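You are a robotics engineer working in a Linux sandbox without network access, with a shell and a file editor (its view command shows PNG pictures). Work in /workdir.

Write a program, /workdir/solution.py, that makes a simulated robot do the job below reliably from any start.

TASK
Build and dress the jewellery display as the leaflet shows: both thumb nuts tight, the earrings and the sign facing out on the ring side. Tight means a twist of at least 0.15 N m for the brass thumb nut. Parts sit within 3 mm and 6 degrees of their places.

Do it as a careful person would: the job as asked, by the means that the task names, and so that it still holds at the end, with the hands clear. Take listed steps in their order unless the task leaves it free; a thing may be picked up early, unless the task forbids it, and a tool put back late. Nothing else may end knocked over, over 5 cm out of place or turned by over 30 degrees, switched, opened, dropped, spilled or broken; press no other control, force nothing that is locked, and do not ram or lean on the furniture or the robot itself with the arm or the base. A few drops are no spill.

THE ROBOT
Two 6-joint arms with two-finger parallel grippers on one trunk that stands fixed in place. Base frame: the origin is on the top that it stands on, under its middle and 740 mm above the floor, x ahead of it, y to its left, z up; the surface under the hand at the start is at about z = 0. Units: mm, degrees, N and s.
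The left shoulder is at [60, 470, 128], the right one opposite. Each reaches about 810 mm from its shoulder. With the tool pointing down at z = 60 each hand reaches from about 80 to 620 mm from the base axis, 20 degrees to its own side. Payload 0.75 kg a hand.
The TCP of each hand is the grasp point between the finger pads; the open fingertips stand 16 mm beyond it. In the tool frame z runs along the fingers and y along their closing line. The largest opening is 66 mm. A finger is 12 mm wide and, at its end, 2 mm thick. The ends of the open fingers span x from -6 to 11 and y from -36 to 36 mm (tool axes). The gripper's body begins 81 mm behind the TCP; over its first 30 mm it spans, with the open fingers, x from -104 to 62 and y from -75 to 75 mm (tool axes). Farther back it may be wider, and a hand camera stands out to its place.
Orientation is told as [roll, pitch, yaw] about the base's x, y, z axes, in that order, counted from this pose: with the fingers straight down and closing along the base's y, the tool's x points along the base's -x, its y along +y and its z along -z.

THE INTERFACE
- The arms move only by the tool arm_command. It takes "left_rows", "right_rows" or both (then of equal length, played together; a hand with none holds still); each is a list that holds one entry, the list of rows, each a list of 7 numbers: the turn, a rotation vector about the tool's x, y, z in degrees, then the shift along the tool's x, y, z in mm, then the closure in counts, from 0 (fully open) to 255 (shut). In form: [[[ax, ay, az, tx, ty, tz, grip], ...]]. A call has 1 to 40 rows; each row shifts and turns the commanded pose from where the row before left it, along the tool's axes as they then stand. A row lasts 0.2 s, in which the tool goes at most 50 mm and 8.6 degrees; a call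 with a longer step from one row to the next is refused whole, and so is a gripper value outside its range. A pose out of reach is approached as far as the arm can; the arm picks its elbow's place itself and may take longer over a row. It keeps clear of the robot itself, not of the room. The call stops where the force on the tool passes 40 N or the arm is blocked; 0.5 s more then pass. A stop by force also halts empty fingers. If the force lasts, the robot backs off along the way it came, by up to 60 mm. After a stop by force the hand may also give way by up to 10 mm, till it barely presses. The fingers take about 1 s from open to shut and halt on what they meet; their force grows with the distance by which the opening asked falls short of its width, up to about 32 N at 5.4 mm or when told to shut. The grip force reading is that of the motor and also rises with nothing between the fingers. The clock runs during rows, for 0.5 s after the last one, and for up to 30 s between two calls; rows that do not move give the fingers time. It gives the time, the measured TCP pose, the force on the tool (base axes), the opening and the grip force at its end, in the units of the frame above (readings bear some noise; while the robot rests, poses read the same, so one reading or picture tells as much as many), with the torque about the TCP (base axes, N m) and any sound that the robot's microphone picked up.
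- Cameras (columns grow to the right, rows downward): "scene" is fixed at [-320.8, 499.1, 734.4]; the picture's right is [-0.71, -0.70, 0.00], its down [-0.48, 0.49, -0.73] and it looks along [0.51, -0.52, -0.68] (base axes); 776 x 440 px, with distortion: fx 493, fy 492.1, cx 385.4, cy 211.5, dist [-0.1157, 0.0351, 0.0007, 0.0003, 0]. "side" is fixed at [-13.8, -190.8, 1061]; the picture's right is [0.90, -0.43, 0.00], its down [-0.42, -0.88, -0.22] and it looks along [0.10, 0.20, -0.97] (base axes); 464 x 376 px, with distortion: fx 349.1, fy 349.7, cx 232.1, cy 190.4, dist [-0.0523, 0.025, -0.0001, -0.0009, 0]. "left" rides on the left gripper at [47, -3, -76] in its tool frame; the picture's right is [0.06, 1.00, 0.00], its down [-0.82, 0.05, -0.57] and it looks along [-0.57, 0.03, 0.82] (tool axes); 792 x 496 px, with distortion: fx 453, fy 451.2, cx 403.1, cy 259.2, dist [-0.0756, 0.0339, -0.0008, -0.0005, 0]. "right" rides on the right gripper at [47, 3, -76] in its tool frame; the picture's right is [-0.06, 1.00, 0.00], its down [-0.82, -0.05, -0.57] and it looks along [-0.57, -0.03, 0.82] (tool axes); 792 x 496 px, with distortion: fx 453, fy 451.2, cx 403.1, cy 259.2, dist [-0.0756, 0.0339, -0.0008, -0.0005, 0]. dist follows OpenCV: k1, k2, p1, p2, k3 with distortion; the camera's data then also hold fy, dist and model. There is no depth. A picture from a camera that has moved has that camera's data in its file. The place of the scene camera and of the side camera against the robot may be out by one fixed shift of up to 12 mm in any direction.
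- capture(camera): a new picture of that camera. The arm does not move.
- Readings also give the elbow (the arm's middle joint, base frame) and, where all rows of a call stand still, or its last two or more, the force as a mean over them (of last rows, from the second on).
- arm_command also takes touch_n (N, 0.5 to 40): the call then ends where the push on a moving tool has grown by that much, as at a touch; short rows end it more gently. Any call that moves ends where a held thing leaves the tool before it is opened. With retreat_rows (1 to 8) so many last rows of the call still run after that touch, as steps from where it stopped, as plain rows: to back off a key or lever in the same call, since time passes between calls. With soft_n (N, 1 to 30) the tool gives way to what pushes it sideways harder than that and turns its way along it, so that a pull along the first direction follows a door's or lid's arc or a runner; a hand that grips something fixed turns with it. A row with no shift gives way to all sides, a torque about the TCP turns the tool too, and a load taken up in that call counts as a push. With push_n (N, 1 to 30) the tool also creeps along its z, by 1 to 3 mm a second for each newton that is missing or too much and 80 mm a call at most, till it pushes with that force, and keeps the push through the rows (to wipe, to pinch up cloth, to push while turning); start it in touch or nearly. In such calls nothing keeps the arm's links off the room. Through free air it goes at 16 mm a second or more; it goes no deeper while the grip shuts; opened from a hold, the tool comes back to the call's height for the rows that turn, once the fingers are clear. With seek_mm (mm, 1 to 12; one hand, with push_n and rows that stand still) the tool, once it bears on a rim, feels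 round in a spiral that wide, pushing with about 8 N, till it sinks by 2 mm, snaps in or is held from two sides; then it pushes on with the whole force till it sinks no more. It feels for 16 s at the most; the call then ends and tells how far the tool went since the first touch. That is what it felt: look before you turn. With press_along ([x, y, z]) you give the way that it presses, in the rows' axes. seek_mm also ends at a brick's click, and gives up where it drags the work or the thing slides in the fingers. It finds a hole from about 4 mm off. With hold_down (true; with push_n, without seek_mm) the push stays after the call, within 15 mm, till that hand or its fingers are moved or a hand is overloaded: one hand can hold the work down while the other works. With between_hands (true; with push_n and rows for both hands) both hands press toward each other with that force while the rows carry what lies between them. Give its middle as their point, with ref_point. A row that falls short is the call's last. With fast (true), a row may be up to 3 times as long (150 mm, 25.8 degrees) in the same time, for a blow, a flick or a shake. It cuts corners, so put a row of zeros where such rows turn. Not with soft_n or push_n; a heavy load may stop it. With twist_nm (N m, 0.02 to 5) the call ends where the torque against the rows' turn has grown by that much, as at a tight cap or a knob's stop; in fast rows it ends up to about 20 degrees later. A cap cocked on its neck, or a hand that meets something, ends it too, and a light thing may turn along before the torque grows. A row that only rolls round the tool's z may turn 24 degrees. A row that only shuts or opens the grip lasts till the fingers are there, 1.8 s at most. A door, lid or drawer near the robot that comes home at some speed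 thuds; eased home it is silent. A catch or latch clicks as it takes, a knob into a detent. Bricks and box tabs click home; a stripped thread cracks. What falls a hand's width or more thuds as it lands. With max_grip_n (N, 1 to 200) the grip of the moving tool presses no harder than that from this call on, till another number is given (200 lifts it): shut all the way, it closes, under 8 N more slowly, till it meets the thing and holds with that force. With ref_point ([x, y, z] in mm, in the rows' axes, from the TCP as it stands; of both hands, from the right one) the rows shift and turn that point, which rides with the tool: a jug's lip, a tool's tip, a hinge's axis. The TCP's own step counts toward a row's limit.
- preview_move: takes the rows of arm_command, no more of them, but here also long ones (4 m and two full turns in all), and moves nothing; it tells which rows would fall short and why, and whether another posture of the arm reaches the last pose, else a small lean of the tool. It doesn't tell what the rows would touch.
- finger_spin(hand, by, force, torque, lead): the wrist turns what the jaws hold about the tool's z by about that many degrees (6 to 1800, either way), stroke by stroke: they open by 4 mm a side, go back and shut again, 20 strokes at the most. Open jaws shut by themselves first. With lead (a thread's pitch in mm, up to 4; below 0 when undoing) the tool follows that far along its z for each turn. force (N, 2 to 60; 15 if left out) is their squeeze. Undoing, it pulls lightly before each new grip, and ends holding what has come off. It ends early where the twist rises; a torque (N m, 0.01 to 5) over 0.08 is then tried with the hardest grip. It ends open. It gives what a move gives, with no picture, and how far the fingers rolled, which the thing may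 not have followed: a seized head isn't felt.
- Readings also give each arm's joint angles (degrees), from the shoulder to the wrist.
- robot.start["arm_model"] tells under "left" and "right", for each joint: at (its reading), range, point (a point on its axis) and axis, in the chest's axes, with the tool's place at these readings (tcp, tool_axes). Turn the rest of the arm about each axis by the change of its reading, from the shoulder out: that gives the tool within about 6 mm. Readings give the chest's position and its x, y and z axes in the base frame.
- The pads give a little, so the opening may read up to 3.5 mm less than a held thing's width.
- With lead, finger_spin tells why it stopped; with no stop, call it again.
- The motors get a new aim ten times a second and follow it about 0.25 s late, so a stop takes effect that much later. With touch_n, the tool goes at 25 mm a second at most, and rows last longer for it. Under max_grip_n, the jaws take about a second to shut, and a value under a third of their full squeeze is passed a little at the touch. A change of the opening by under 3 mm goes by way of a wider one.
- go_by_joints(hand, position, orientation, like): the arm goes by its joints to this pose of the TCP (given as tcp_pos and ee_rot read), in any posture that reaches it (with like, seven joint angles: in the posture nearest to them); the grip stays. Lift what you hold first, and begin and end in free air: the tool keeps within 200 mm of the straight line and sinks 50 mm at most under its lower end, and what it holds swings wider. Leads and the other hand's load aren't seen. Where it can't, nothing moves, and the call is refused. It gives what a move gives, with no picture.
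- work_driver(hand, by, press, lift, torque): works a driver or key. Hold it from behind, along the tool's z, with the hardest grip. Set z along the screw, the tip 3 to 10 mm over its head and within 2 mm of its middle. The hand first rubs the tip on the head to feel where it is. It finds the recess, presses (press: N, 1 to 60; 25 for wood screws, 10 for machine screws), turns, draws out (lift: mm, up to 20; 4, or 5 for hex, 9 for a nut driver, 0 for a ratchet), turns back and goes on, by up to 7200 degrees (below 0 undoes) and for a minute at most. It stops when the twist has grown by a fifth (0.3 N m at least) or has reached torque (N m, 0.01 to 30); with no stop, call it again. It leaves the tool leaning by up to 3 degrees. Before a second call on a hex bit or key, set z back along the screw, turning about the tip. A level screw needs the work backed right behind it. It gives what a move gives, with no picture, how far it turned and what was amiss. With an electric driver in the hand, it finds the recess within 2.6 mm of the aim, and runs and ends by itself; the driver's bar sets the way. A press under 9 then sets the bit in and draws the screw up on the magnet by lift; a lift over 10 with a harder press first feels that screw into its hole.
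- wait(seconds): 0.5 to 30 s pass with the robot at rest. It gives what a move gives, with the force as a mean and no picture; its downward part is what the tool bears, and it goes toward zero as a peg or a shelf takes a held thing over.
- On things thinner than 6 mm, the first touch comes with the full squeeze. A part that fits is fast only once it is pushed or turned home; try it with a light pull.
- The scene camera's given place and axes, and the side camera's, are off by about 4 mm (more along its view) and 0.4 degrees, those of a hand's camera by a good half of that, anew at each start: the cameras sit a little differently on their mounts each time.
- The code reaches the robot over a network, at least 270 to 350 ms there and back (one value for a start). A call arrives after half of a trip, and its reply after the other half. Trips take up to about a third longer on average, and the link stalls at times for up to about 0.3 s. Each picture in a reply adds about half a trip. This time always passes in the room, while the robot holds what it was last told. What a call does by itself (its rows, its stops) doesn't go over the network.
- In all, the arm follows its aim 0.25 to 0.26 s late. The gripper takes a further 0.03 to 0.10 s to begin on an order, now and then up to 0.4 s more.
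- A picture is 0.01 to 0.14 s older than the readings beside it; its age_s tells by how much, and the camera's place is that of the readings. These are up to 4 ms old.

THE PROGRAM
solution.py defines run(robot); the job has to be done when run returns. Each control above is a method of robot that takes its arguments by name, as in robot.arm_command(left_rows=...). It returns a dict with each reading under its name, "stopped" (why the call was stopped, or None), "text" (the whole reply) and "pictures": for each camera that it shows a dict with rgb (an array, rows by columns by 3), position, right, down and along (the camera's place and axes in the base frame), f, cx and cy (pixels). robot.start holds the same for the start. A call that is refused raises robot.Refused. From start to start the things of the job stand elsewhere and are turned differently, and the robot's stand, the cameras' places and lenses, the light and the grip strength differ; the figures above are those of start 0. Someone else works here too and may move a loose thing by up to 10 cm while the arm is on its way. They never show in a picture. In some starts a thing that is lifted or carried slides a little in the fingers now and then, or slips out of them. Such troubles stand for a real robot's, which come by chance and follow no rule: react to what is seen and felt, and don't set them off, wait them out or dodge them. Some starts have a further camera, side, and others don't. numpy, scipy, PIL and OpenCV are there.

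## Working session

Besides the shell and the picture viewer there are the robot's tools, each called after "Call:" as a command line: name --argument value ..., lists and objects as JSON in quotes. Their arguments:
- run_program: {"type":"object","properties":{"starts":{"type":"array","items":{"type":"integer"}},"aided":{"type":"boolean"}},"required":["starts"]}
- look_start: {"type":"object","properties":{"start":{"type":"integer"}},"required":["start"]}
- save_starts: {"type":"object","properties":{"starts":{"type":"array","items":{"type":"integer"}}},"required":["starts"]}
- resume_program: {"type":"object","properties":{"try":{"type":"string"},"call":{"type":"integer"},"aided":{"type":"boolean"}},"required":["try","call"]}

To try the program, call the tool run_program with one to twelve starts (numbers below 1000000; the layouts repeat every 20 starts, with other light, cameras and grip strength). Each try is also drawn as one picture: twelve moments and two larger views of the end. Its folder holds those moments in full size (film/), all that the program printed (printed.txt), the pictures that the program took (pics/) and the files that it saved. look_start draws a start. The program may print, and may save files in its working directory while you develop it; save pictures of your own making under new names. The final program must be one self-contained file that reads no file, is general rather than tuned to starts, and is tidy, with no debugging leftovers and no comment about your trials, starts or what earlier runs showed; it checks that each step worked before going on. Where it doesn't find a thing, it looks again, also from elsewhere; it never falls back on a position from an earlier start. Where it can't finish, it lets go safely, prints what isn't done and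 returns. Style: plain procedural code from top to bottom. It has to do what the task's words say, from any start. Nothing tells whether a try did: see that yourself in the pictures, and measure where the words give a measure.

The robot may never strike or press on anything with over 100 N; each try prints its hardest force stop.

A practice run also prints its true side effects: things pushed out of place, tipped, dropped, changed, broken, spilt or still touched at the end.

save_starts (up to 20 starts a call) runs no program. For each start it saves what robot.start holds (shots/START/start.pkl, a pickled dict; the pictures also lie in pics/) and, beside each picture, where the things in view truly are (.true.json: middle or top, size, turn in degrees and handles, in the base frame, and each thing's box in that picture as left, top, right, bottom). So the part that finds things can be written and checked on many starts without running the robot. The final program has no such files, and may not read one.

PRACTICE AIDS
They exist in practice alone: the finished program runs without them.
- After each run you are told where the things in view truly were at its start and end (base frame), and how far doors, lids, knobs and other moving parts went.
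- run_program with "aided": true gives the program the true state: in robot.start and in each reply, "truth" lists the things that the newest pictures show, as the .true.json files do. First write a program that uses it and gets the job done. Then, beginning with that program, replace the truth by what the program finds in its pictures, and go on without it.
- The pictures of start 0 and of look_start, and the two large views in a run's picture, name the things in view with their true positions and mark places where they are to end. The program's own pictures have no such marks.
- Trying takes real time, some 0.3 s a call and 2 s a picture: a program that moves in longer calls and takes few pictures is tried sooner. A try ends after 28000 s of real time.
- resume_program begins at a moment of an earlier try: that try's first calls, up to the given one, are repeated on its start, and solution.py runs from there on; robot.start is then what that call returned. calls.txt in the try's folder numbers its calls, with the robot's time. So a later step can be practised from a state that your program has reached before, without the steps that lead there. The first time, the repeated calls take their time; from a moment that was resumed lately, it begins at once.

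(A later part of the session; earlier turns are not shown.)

```bash
cd /workdir && cat src/a_geom.py src/b_model.py src/d_motion.py
```

```text
"""Builds and dresses the jewellery display with two arms.

The arms are calibrated on the display base, every part is found by fitting its
shape to the pictures, and each part is then carried to its place, set in and
checked there. Lengths are in mm, angles in degrees, poses are 4 x 4 matrices.
"""
from itertools import permutations, product
from types import SimpleNamespace as Record

import cv2
import numpy as np
from numpy.linalg import inv, norm
from scipy.optimize import least_squares
from scipy.sparse.csgraph import dijkstra
from scipy.spatial import ConvexHull
from scipy.spatial.distance import cdist
from scipy.spatial.transform import Rotation

X, Y, Z = 0, 1, 2


# ---------------------------------------------------------------------------
# Poses
# ---------------------------------------------------------------------------

def shift(x=0.0, y=0.0, z=0.0):
    place = np.stack(np.broadcast_arrays(x, y, z), -1)
    pose = np.tile(np.eye(4), place.shape[:-1] + (1, 1))
    pose[..., :3, 3] = place
    return pose


def turn(axis, degrees):
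    angle = np.radians(degrees)
    pose = np.tile(np.eye(4), np.shape(angle) + (1, 1))
    i, j = (axis + 1) % 3, (axis + 2) % 3
    pose[..., i, i] = pose[..., j, j] = np.cos(angle)
    pose[..., j, i], pose[..., i, j] = np.sin(angle), -np.sin(angle)
    return pose


def from_twist(twist):
    """Pose from a shift followed by a rotation vector."""
    pose = shift(*twist[:3])
    pose[:3, :3] = Rotation.from_rotvec(twist[3:], degrees=True).as_matrix()
    return pose


def to_twist(pose):
    return np.r_[pose[:3, 3], Rotation.from_matrix(pose[:3, :3]).as_rotvec(degrees=True)]


def carry(pose, points):
    """Points (n x 3) moved by a pose, or by each of a stack of poses."""
    return np.asarray(points, float) @ np.swapaxes(pose[..., :3, :3], -1, -2) + pose[..., None, :3, 3]


def heading(pose):
    return np.degrees(np.arctan2(pose[1, 0], pose[0, 0]))


def lean(pose):
    return np.degrees(np.arccos(np.clip(pose[2, 2], -1, 1)))


def spun(pose, angle):
    """The pose turned about the upright through its origin."""
    return shift(*pose[:3, 3]) @ turn(Z, angle) @ shift(*-pose[:3, 3]) @ pose


def wrapped(angle, period=360):
    return (angle + period / 2) % period - period / 2


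def world(node):
    """Pose in the base frame of a thing, hand or picture; each may ride on another."""
    return node.pose if node.on is None else world(node.on) @ node.pose


def rides_on(node, carrier):
    return node is not None and (node is carrier or rides_on(node.on, carrier))


def attach(node, carrier):
    """Let a node ride on another from now on, without moving it."""
    node.pose = world(node) if carrier is None else inv(world(carrier)) @ world(node)
    node.on = carrier


# ---------------------------------------------------------------------------
# Shapes: each is a set of convex solids, with its origin under its middle
# ---------------------------------------------------------------------------

# Colours as they differ from the table's: the ranges of hue, of saturation and of log brightness.
COLOURS = {
    "table": (-180, 180, 0.0, 0.05, -1.0, 1.0),
    "walnut": (-45, -15, 0.08, 1.2, -4.0, -0.6),
    "beech": (-58, -51, 0.34, 0.58, -1.6, 0.4),
    "white": (-56, -44, 0.14, 0.28, -0.8, 1.0),
    "brass": (-80, -65, 0.38, 1.5, -1.8, 0.5),
    "kraft": (-48, -43, 0.48, 0.9, -1.6, -0.4),
    "black": (-180, 180, 0.0, 0.3, -5.0, -1.25),
    "jade": (-160, -112, 0.25, 2.0, -2.5, 0.2),
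    "amber": (-85, -52, 0.25, 3.0, -2.0, 0.6),
    "amethyst": (15, 85, 0.2, 2.0, -3.0, 0.0),
    "turquoise": (168, 200, 0.3, 2.0, -2.0, 0.2),
    "carnelian": (-28, 0, 0.55, 2.5, -3.0, -0.3),
    "lapis": (92, 125, 0.35, 2.0, -3.0, -0.2),
}


def block(xs, ys, zs):
    return np.array(list(product(xs, ys, zs)), float)


def circle(radius, z, x=0.0, y=0.0):
    angles = np.arange(32) * np.pi / 16
    radius = radius * 1.002
    return np.c_[x + radius * np.cos(angles), y + radius * np.sin(angles), np.full(32, z)]


def lathe(*profile):
    return np.vstack([circle(radius, z) for radius, z in profile])


def oblong(length, width, z, x=0.0, y=0.0):
    return np.array([[x + i * length / 2, y + j * width / 2, z] for i, j in ((1, -1), (1, 1), (-1, 1), (-1, -1))])


def make_shape(solids, mouths=(), step=2.0):
    """Points along the edges of the solids (colour, corners) and round their holes, at the foot of the chamfer."""
    edges, hulls, boxes = [], [], []
    for colour, corners in solids:
        hull = ConvexHull(corners)
        hulls.append(np.unique(hull.equations.round(4), axis=0))
        boxes.append((corners.min(0), corners.max(0)))
        for face, neighbours in enumerate(hull.neighbors):
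            for k, other in enumerate(neighbours):
                one, two = hull.equations[face, :3], hull.equations[other, :3]
                if face < other and one @ two < 0.9999:
                    a, b = corners[np.delete(hull.simplices[face], k)]
                    edges.append((a, b, (one, two), one + two, 0.25 * (one + two), one @ two < 0.5, colour))
    up = np.array([0.0, 0.0, 1.0])
    for loop in mouths:
        for a, b in zip(loop, np.roll(loop, -1, 0)):
            inward = np.cross(up, b - a) / norm(b - a)
            edges.append((a, b, (up + inward, up + inward), inward, 1.6 * up, True, solids[0][0]))
    rows = []
    for a, b, faces, outward, proud, sharp, colour in edges:
        count = max(1, round(norm(b - a) / step))
        rows += [(a + (b - a) * (k + 0.5) / count, (b - a) / count, faces, outward, proud,
                  sharp, list(COLOURS).index(colour)) for k in range(count)]
    points, along, faces, outward, proud, sharp, colour = map(np.array, zip(*rows))
    low, high = points.min(0), points.max(0)
    return Record(points=points, along=along, faces=faces, outward=outward, probes=points + proud, sharp=sharp,
                  colour=colour, hulls=hulls, boxes=np.array(boxes), middle=(low + high) / 2,
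                  radius=norm(high - low) / 2, corners=np.vstack([corners for _, corners in solids]))


def finger_shape(side):
    """One finger, with y counted from its tip's inner face."""
    wedge = np.array([[8.4, 0, 16], [-1.3, 0, 16], [8.4, 2.35, 16], [-1.3, 2.35, 16],
                      [16.7, 4.15, -25], [-16.2, 4.15, -25], [16.7, 19.6, -25], [-16.2, 19.6, -25]])
    knuckle = np.array([[x, y, z] for y in (5, 27) for x, z in
                        ((14, -22), (23, -33), (28, -44), (28, -75), (-31, -75), (-31, -38), (-25, -22))], float)
    return [make_shape([("black", corners * [1, side, 1])]) for corners in (wedge, knuckle)]


BASE_TOP = 26.0
HOLES = [(-100, -34), (-45, -34), (10, -34)]
SIGN_SLOT = (82, -34)
SOCKETS = [(-112, 36), (112, 36)]
CARD_SLOTS = [-56, 0, 56]
POST_BODY, NUT_START = 95.0, 117.0             # heights on a post: its shoulder, and a nut as it starts
RINGS = ["jade", "amber", "amethyst"]           # from left to right, as the leaflet shows them
CARDS = ["turquoise", "carnelian", "lapis"]
RACK_SLOTS = [(37, 35), (37, -35), (-48, 35), (-48, -35)]       # the first is the sign's
EAR_DROP = lathe((1.8, -9.6), (5.1, -7), (7, -2.5), (7, 2.5), (5.1, 7), (1.8, 9.6))[::4] * [1, 0.3, 1]

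SHAPES = {
    "base": make_shape([("walnut", block((-135, 135), (-62, 62), (3, BASE_TOP)))],
                       [circle(13.3, 24.7, *at) for at in HOLES] + [oblong(70.8, 3.6, 24.8, *SIGN_SLOT)]
                       + [oblong(20.6, 20.6, 24.7, *at) for at in SOCKETS], step=4),
    "shelf": make_shape([("walnut", block((-130, 130), (-18, 18), (0, 16)))],
                        [circle(3.7, 14.7, x) for x, _ in SOCKETS] + [oblong(47, 2.4, 14.7, x) for x in CARD_SLOTS],
                        step=3),
    "cone": make_shape([("beech", lathe((13, 0), (13, 12))),
                        ("white", lathe((7.9, 12), (7.9, 36), (4.5, 52), (2, 54.6)))]),
    "post": make_shape([("beech", block((-10, 10), (-10, 10), (0, POST_BODY))),
                        ("brass", lathe((3, POST_BODY), (3, 117.8), (1.9, 119)))], step=2.5),
    "nut": make_shape([("brass", lathe((11.05, 0), (12.5, 3.7), (12.5, 13.8), (10.3, 16.8))),
                       ("brass", lathe((10.3, 16.8), (10.5, 16.9)))]),
    "sign": make_shape([("black", block((-35, 35), (-1.5, 1.5), (0, 46)))]),
    "rack": make_shape([("beech", block((-82, 82), (-52, 52), (0, 18)))], step=4),
    "leaflet": make_shape([("white", np.array([[x, y, z] for y in (-210, 210)
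                                               for x, z in ((0, 0), (155, 240), (185, 0))], float))], step=6),
    "pole": make_shape([("black", lathe((56, 0), (56, 110))), ("black", lathe((30, 110), (30, 700)))], step=100),
    "arm foot": make_shape([("black", lathe((105, 0), (105, 14))), ("black", lathe((75, 14), (75, 150)))], step=100),
    "gripper": make_shape([("black", block((-30, 22), (-75, 75), (-100, -76))),
                           ("black", block((-113, 0), (-22, 22), (-137, -93))),
                           ("black", block((-35, 35), (-40, 40), (-220, -100)))], step=20),
    **{stone: make_shape([(stone, lathe((11.4, 0), (12.3, 2.5), (12.3, 6.5), (11.4, 9)))], [circle(9.4, 8.8)])
       for stone in RINGS},
    **{stone: make_shape([("kraft", block((-23, 23), (-0.8, 0.8), (0, 66)))]
                         + [(stone, EAR_DROP + [x, -2.8, 26.2]) for x in (-11, 11)]) for stone in CARDS},
}


# ---------------------------------------------------------------------------
# The arms: kinematics, clearance and moves
# ---------------------------------------------------------------------------

ELBOW = (59.5, 0.0, 300.0)
FOREARM, TOOL, WRIST_REACH = 300.0, 199.75, 595.0
JOINT_LIMITS = np.array([[-150, 150], [-90, 66], [24, 168], [-150, 150], [15, 121], [-166, 166]])
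JOINT_SAG = np.array([0, 2.3, 1.8, 2.4, 1.6, 0])            # under the arm's weight, for each metre of lever
JOINT_SWING = np.array([0.9, -2.4, -1.8, 1.05, 0.9, 1.2])   # from where each joint comes to an exact place
JOINT_PLAY = np.array([0.26, -0.68, -0.33, 0.13, 0.03, 0.26])       # how far short of its aim friction then stops it
JOINT_RATES = np.array([25, 25, 30, 40, 40, 40])            # about how far each joint gets in a second
DOWN = turn(Y, 180)
PINCH = shift(3.3, 0, 13)                                   # the spot between the pads that holds a part
ROW_GRAIN = np.repeat([10, 100], 3)                         # the robot rounds a row to so many steps a unit
FULL_OPENING = 66.0
SIDE_ROOM = 578.0                                           # the arms stay this near the middle line

JOB = Record(robot=None, hands=[], things=[], missing=[], slots={}, base=None, random=None)


class Trouble(Exception):
    """A step didn't work out."""


def make_thing(name, kind, pose, on=None, shape=None):
    return Record(name=name, kind=kind, shape=shape or SHAPES[kind], pose=pose, on=on)


def make_seat(on, pose, depth):
    """A place for a part, on a thing or on the table, into which it sinks by that depth."""
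    return Record(on=on, pose=pose, depth=depth)


def make_hand(name, side, start):
    hand = Record(name=name, side=side, shoulder=np.array([60, 470 * side, 128.0]), on=None, pose=None,
                  offsets=np.zeros(6), stand=np.zeros(3), lag=np.zeros(6), skews=[],
                  closure=0, held=None, taken=None, aim=None, target=None)
    data = start["pictures"][name]
    hand.read_mount = hand.mount = camera_pose({
        "position": [47.2, -3 * side, -75.9], "right": [0.06 * side, 0.9982, 0],
        "down": [-0.817, 0.049 * side, -0.5746], "along": [-0.5736, 0.0345 * side, 0.8184]})
    hand.white, hand.lens = table_tint(data["rgb"]), data
    hand.pinch = Record(name=name + " pinch", pose=PINCH, on=hand)
    hand.jaws = [Record(name=name + " jaw", side=k, pose=None, on=hand) for k in (-1, 1)]
    hand.body = [make_thing(name + " finger", "gripper", np.eye(4), jaw, shape)
                 for jaw in hand.jaws for shape in finger_shape(jaw.side)]
    hand.body.append(make_thing(name + " gripper", "gripper", np.eye(4), hand))
    return hand


def other_hand(hand):
    return JOB.hands[hand is JOB.hands[0]]


def read_pose(name, reply):
    roll, pitch, yaw = reply[name + "_ee_rot"]
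    return shift(*reply[name + "_tcp_pos"]) @ turn(Z, yaw) @ turn(Y, pitch) @ turn(X, roll) @ DOWN


def camera_pose(data):
    pose = shift(*data["position"])
    pose[:3, :3] = Rotation.from_matrix(np.array([data["right"], data["down"], data["along"]]).T).as_matrix()
    return pose


def arm_frames(hand, joints):
    """Poses of the elbow, the wrist and the tool, for one posture or a stack of them."""
    q = np.moveaxis(np.asarray(joints), -1, 0)
    elbow = shift(*hand.shoulder) @ turn(Z, q[0]) @ turn(Y, q[1]) @ shift(*ELBOW)
    wrist = elbow @ turn(Y, q[2]) @ shift(z=FOREARM)
    return elbow, wrist, wrist @ turn(Z, q[3]) @ turn(Y, q[4]) @ turn(Z, q[5]) @ shift(z=TOOL)


def tool_pose(hand, joints):
    return arm_frames(hand, joints)[2]


def arm_joints(hand, pose, least_bend=12.0):
    """The posture for a tool pose, or a stack of them; beyond its reach the arm points at the pose."""
    wrist = pose[..., :3, 3] - TOOL * pose[..., :3, 2] - hand.shoulder
    upper, crank = norm(ELBOW), np.arctan2(ELBOW[0], ELBOW[2])
    cosine = ((wrist ** 2).sum(-1) - upper ** 2 - FOREARM ** 2) / (2 * upper * FOREARM)
    bend = np.arccos(np.clip(cosine, -1, np.cos(np.radians(least_bend))))
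    waist = np.arctan2(wrist[..., 1], wrist[..., 0])
    shoulder = (np.arctan2(norm(wrist[..., :2], axis=-1), wrist[..., 2]) - crank
                - np.arctan2(FOREARM * np.sin(bend), upper + FOREARM * np.cos(bend)))
    m = turn(Y, -np.degrees(shoulder + bend + crank)) @ turn(Z, -np.degrees(waist)) @ pose
    return np.degrees(np.stack([waist, shoulder, bend + crank, np.arctan2(m[..., 1, 2], m[..., 0, 2]),
                                np.arccos(np.clip(m[..., 2, 2], -1, 1)), np.arctan2(m[..., 2, 1], -m[..., 2, 0])], -1))


def within_reach(hand, pose):
    """The tool pose, or a stack of them, leant about the pinch by as much as the arm needs to reach it."""
    length = TOOL + PINCH[2, 3]
    x, y, z = np.moveaxis(carry(inv(pose @ PINCH), [hand.shoulder])[..., 0, :], -1, 0)
    distance, bearing = norm([x, y, z], axis=0), np.degrees(np.arctan2(y, x))
    widest = np.arccos(np.clip((distance ** 2 + length ** 2 - WRIST_REACH ** 2) / (2 * distance * length), -1, 1))
    excess = np.degrees(np.arccos(-z / distance) - widest).clip(min=0)
    return pose @ PINCH @ turn(Z, bearing) @ turn(Y, -excess) @ turn(Z, -bearing) @ inv(PINCH)


def joint_margin(joints):
    return np.minimum(joints - JOINT_LIMITS[:, 0], JOINT_LIMITS[:, 1] - joints).min(-1)


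def true_joints(hand, reading):
    """The arm's true posture, from the tool pose that its motors tell."""
    return arm_joints(hand, shift(*hand.stand) @ reading, 0) + hand.offsets


def reading_at(hand, joints):
    return shift(*-hand.stand) @ tool_pose(hand, np.asarray(joints) - hand.offsets)


def note_pose(hand, reading):
    hand.reading, hand.joints = reading, true_joints(hand, reading)
    hand.pose = tool_pose(hand, hand.joints)


def note_readings(reply):
    for hand in JOB.hands:
        note_pose(hand, read_pose(hand.name, reply))
        hand.width = FULL_OPENING if reply[hand.name + "_width"] > 65 else reply[hand.name + "_width"]
        hand.force = np.array(reply[hand.name + "_wrist_force"])
        hand.torque = np.array(reply[hand.name + "_wrist_torque"])
        for jaw in hand.jaws:
            jaw.pose = shift(y=jaw.side * hand.width / 2)


def arm_balls(hand, joints, width):
    """Balls (centres for each posture, radii) that enclose the fingers, the gripper and the arm."""
    balls = [(x, k * (width / 2 + y), 16 - back, 0.5) for k in (-1, 1) for back in (0.5, 6, 12, 19, 27, 36)
             for x in (8 + 0.2 * back, 3.5 - 0.08 * back, -1 - 0.36 * back) for y in (0.1 * back, 2 + 0.42 * back)]
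    balls += [(x, k * (width / 2 + 15), z, 16) for k in (-1, 1) for x in (-18, 12) for z in (-38, -60)]
    balls += [(x, y, -88, 22) for x in (-16, 8) for y in (-62, -32, 0, 32, 62)]
    balls += [(49, 0, -85, 22), (-92, 0, -115, 38), (-55, 0, -118, 32), (0, 0, -125, 48), (0, 0, -165, 45)]
    groups = [np.array([(-59.5, 0, z, 45) for z in (0, -50)] + [(0, 0, 0, 45)], float),
              np.array([(0, 0, z, 40) for z in range(0, -300, -45)], float), np.array(balls)]
    centres = [carry(frame, group[:, :3]) for frame, group in zip(arm_frames(hand, joints), groups)]
    return np.concatenate(centres, -2), np.concatenate([group[:, 3] for group in groups])


def gaps_to(thing, points):
    """Distance of points from a thing, whose solids are taken as blocks, wedges or drums."""
    local, gaps = carry(inv(world(thing)), points), []
    for (low, high), planes in zip(thing.shape.boxes, thing.shape.hulls):
        offset, half = np.abs(local - (low + high) / 2), (high - low) / 2
        if len(planes) > 30 and np.isclose(half[0], half[1]):
            offset, half = np.stack([norm(offset[..., :2], axis=-1), offset[..., 2]], -1), half[1:]
        gaps.append(norm((offset - half).clip(min=0), axis=-1) + (offset - half).max(-1).clip(max=0))
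        if len(planes) == 5:
            gaps[-1] = np.maximum(gaps[-1], (local @ planes[:, :3].T + planes[:, 3]).max(-1))
    return np.min(gaps, 0)


def clearance(hand, joints, width, load=None, skip=(), beside=(), floor=0.0):
    """For each posture, the least gap (up to 60 mm) to the table, the things and the other arm's postures."""
    centres, radii = arm_balls(hand, np.atleast_2d(joints), width)
    if load is not None:
        skin = load.shape.points[load.shape.sharp]
        skin = carry(inv(hand.pose) @ world(load), skin[::len(skin) // 90 + 1])
        centres = np.concatenate([centres, carry(tool_pose(hand, np.atleast_2d(joints)), skin)], 1)
        radii = np.r_[radii, np.ones(len(skin))]
    radii = np.broadcast_to(radii, centres.shape[:2])
    gaps = (np.minimum(centres[..., 2] - floor, SIDE_ROOM - np.abs(centres[..., 1])) - radii).clip(max=60)
    for thing in JOB.things:
        if thing is not load and thing not in skip:
            middle = carry(world(thing), [thing.shape.middle])
            near = norm(centres - middle, axis=-1) - radii < thing.shape.radius + 60
            gaps[near] = np.minimum(gaps[near], gaps_to(thing, centres[near]) - radii[near])
    for posture in beside:
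        others, sizes = arm_balls(other_hand(hand), posture, FULL_OPENING)
        between = cdist(centres.reshape(-1, 3), others) - sizes
        gaps = np.minimum(gaps, between.min(1).reshape(gaps.shape) - radii - 20)
    overhead = norm((arm_frames(hand, joints)[1][..., :3, 3] - hand.shoulder)[..., :2], axis=-1)
    return np.minimum(gaps.min(1), overhead - 90)       # over its shoulder, the wrist can't be steered


def sag(hand, joints):
    heights = tool_pose(hand, np.asarray(joints)[..., None, :] + 0.01 * np.eye(7, 6))[..., 2, 3]
    return JOINT_SAG * np.degrees(heights[..., 6:] - heights[..., :6]) / 10


def note_aim(hand, aim):
    """Take this as the commanded pose; the target is the posture in which it leaves the arm."""
    hand.aim, hand.target = aim, true_joints(hand, aim)
    for _ in range(5):
        hand.target = true_joints(hand, aim) + sag(hand, hand.target)


def send(hand, postures):
    """Lead the arm through the postures, a row for each; tell why it stopped, if it did."""
    aims = reading_at(hand, postures - sag(hand, postures))
    for batch in np.array_split(aims, -(-len(aims) // 40)):
        rows = []
        for aim in batch:
            step = np.round(to_twist(inv(hand.aim) @ aim) * ROW_GRAIN) / ROW_GRAIN
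            rows.append([*map(float, np.roll(step, 3)), int(hand.closure)])
            hand.aim = hand.aim @ from_twist(step)
        reply = JOB.robot.arm_command(**{hand.name + "_rows": [rows]})
        stopped = reply["stopped"] or ("out of reach" if "out of reach" in reply["text"] else None)
        note_readings(reply)
        note_aim(hand, hand.reading if stopped else hand.aim)
        if stopped:
            return stopped
    return None


def command(hand, postures):
    stopped = send(hand, postures)
    part = hand.held
    if part and ("left the tool" in (stopped or "") or hand.width < HOLDS[part.kind].width - 8):
        attach(part, None)
        hand.held = None
        raise Trouble("the %s has slipped out of the fingers" % part.kind)
    if stopped:
        raise Trouble(stopped)


def ramp(hand, start, end, pace=1.0):
    """Postures from one to another that start and end gently and keep within what a row may do."""
    poses = tool_pose(hand, np.linspace(start, end, 9))
    steps = np.array([to_twist(step) for step in inv(poses[:-1]) @ poses[1:]])
    rows = 8 * max(norm(steps[:, :3], axis=1).max() / 45, norm(steps[:, 3:], axis=1).max() / 8.2) / pace
    count = int(np.ceil(rows)) + 2
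    speeds = np.minimum(np.minimum(np.arange(1, count + 1), np.arange(count, 0, -1)), 3)
    return start + (end - start) * np.cumsum(speeds)[:, None] / speeds.sum()


def plan_route(hand, goal, leeway):
    """Postures that lead to the goal and keep well clear of everything but at the two ends; None if there are none."""
    ends, beside = np.array([hand.joints, goal]), [other_hand(hand).joints]
    end_gaps = clearance(hand, ends, hand.width, hand.held, beside=beside)

    def shortfall(postures):
        away = cdist(tool_pose(hand, postures)[:, :3, 3], tool_pose(hand, ends)[:, :3, 3])
        wanted = (end_gaps - 0.2 * np.abs(end_gaps) - 1 + 0.25 * (away - 30).clip(min=0)).min(1).clip(max=25)
        return (wanted - clearance(hand, postures, hand.width, hand.held, beside=beside)).clip(min=0)

    raised = arm_joints(hand, shift(z=[[30], [60], [95], [135], [190], [250]]) @ tool_pose(hand, ends), 20)
    scattered = np.linspace(*ends, 70) + JOB.random.normal([0, -15, 0, 0, 0, 0], [15, 15, 20, 15, 15, 30], (70, 6))
    stops = np.vstack([*(ends + wrapped(raised - ends)), scattered]).clip(*JOINT_LIMITS.T)
    stops = np.vstack([ends, stops[shortfall(stops) < 6]])
    costs, shortfalls = cdist(stops / JOINT_RATES, stops / JOINT_RATES) + 0.6, {}
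    while True:
        route, previous = [1], dijkstra(costs, indices=0, return_predecessors=True)[1]
        while route[0] != 0:
            route.insert(0, previous[route[0]])
        legs = list(zip(route, route[1:]))
        if all(leg in shortfalls for leg in legs):
            break
        for a, b in set(legs) - set(shortfalls):
            count = int(np.abs((stops[b] - stops[a]) * [10, 10, 7, 5, 5, 2.5]).max() / 20) + 3
            shortfalls[a, b] = shortfall(np.linspace(stops[a], stops[b], count)).max()
            costs[a, b] += 2 * shortfalls[a, b]
    if max(shortfalls[leg] for leg in legs) > 1 or len(shortfalls) > 100: log("route", len(legs), len(shortfalls), [shortfalls[leg] for leg in legs], end_gaps)
    return list(stops[route[1:]]) if max(shortfalls[leg] for leg in legs) < leeway else None


def follow(hand, route):
    hand.lag = np.zeros(6)
    command(hand, np.vstack([ramp(hand, a, b) for a, b in zip([hand.target] + route, route)] + 2 * route[-1:]))


def travel(hand, goal):
    route = plan_route(hand, goal, 10) or plan_route(hand, goal, 15)
    if route is None:
        raise Trouble("no clear way for the %s arm" % hand.name)
    follow(hand, route)


def closure_for(width):
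    return round(max(0, FULL_OPENING - width) / FULL_OPENING * 255)


def set_fingers(hand, closure):
    hand.closure = closure
    note_readings(JOB.robot.arm_command(**{hand.name + "_rows": [[[0, 0, 0, 0, 0, 0, closure]]]}))


def relax(hand, weight=0.6):
    """Aim the arm at where it is, so that it bears down with only that share of its friction."""
    command(hand, ramp(hand, hand.target, hand.joints - JOINT_PLAY * [0, weight, 0, 0, 0, 0]))


def glide(hand, goal, speed, wiggle=0.0):
    """Lead the tool along a straight line, with each joint's aim ahead by what its friction takes.

    With a wiggle, the wrist stirs the fingertips in a spiral that grows to that radius.
    """
    start = tool_pose(hand, hand.joints)
    twist = to_twist(inv(start) @ goal)
    count = int(max(norm(twist[:3]) / (0.2 * speed), norm(twist[3:]) / 3)) + 1
    path = arm_joints(hand, np.array([start @ from_twist(twist * min(1, (k + 1) / count)) for k in range(count + 1)]))
    path += np.abs(JOINT_PLAY) * np.tanh((path[-1] - hand.joints) / 0.5)
    spiral = np.degrees(wiggle / TOOL) * np.linspace(0.2, 1, count) * np.exp(1.1j * np.arange(count))
    path[:-1, 3:5] += np.c_[spiral.real / np.sin(np.radians(hand.joints[4])), spiral.imag]
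    command(hand, path)


def swung_to(hand, joints, goal, tips):
    """The posture in which the shoulder alone has brought the tips (points on the tool) to their height at the goal."""
    for _ in range(3):
        place, wanted = carry(np.array([tool_pose(hand, joints), goal]), tips).mean(1)
        joints = joints + [0, np.degrees((place - wanted)[2] / norm((place - hand.shoulder)[:2])), 0, 0, 0, 0]
    return joints


def landing_miss(hand, goal, tips):
    """How far from their goal the tips would land if the shoulder alone lowered them."""
    return norm(carry(tool_pose(hand, swung_to(hand, hand.joints, goal, tips)) - goal, tips), axis=1).max()


def settle(hand, goal, tips, tolerance, hover=0):
    """Bring the tips to their goal, or that far above it. Each joint comes from the same side each time."""
    posture = swung_to(hand, arm_joints(hand, goal), shift(z=hover) @ goal, tips)
    for attempt in range(12):
        path = posture + hand.lag - JOINT_PLAY + np.outer([1, 0.75, 0.5, 0.25, 0, 0], JOINT_SWING)
        command(hand, np.vstack([ramp(hand, hand.target, path[0])[1:], path]))
        hand.lag = (hand.lag + (posture - hand.joints) * max(0.25, 0.7 / (1 + attempt))).clip(-1.5, 1.5)
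        miss = landing_miss(hand, goal, tips) if hover else norm(carry(hand.pose - goal, tips))
        log("settle", miss, hand.joints - posture, hand.lag)
        if miss < tolerance * (1 + attempt / 10):
            return


def lower(hand, goal, tips):
    """Lower the tips by the shoulder alone, while friction holds the other joints where they have settled."""
    start, way = hand.joints - JOINT_PLAY * [0, 1, 0, 0, 0, 0], swung_to(hand, hand.joints, goal, tips) - hand.joints
    command(hand, start + np.outer([0, 0.3, 0.6, 0.8, 1, 1], way))
```

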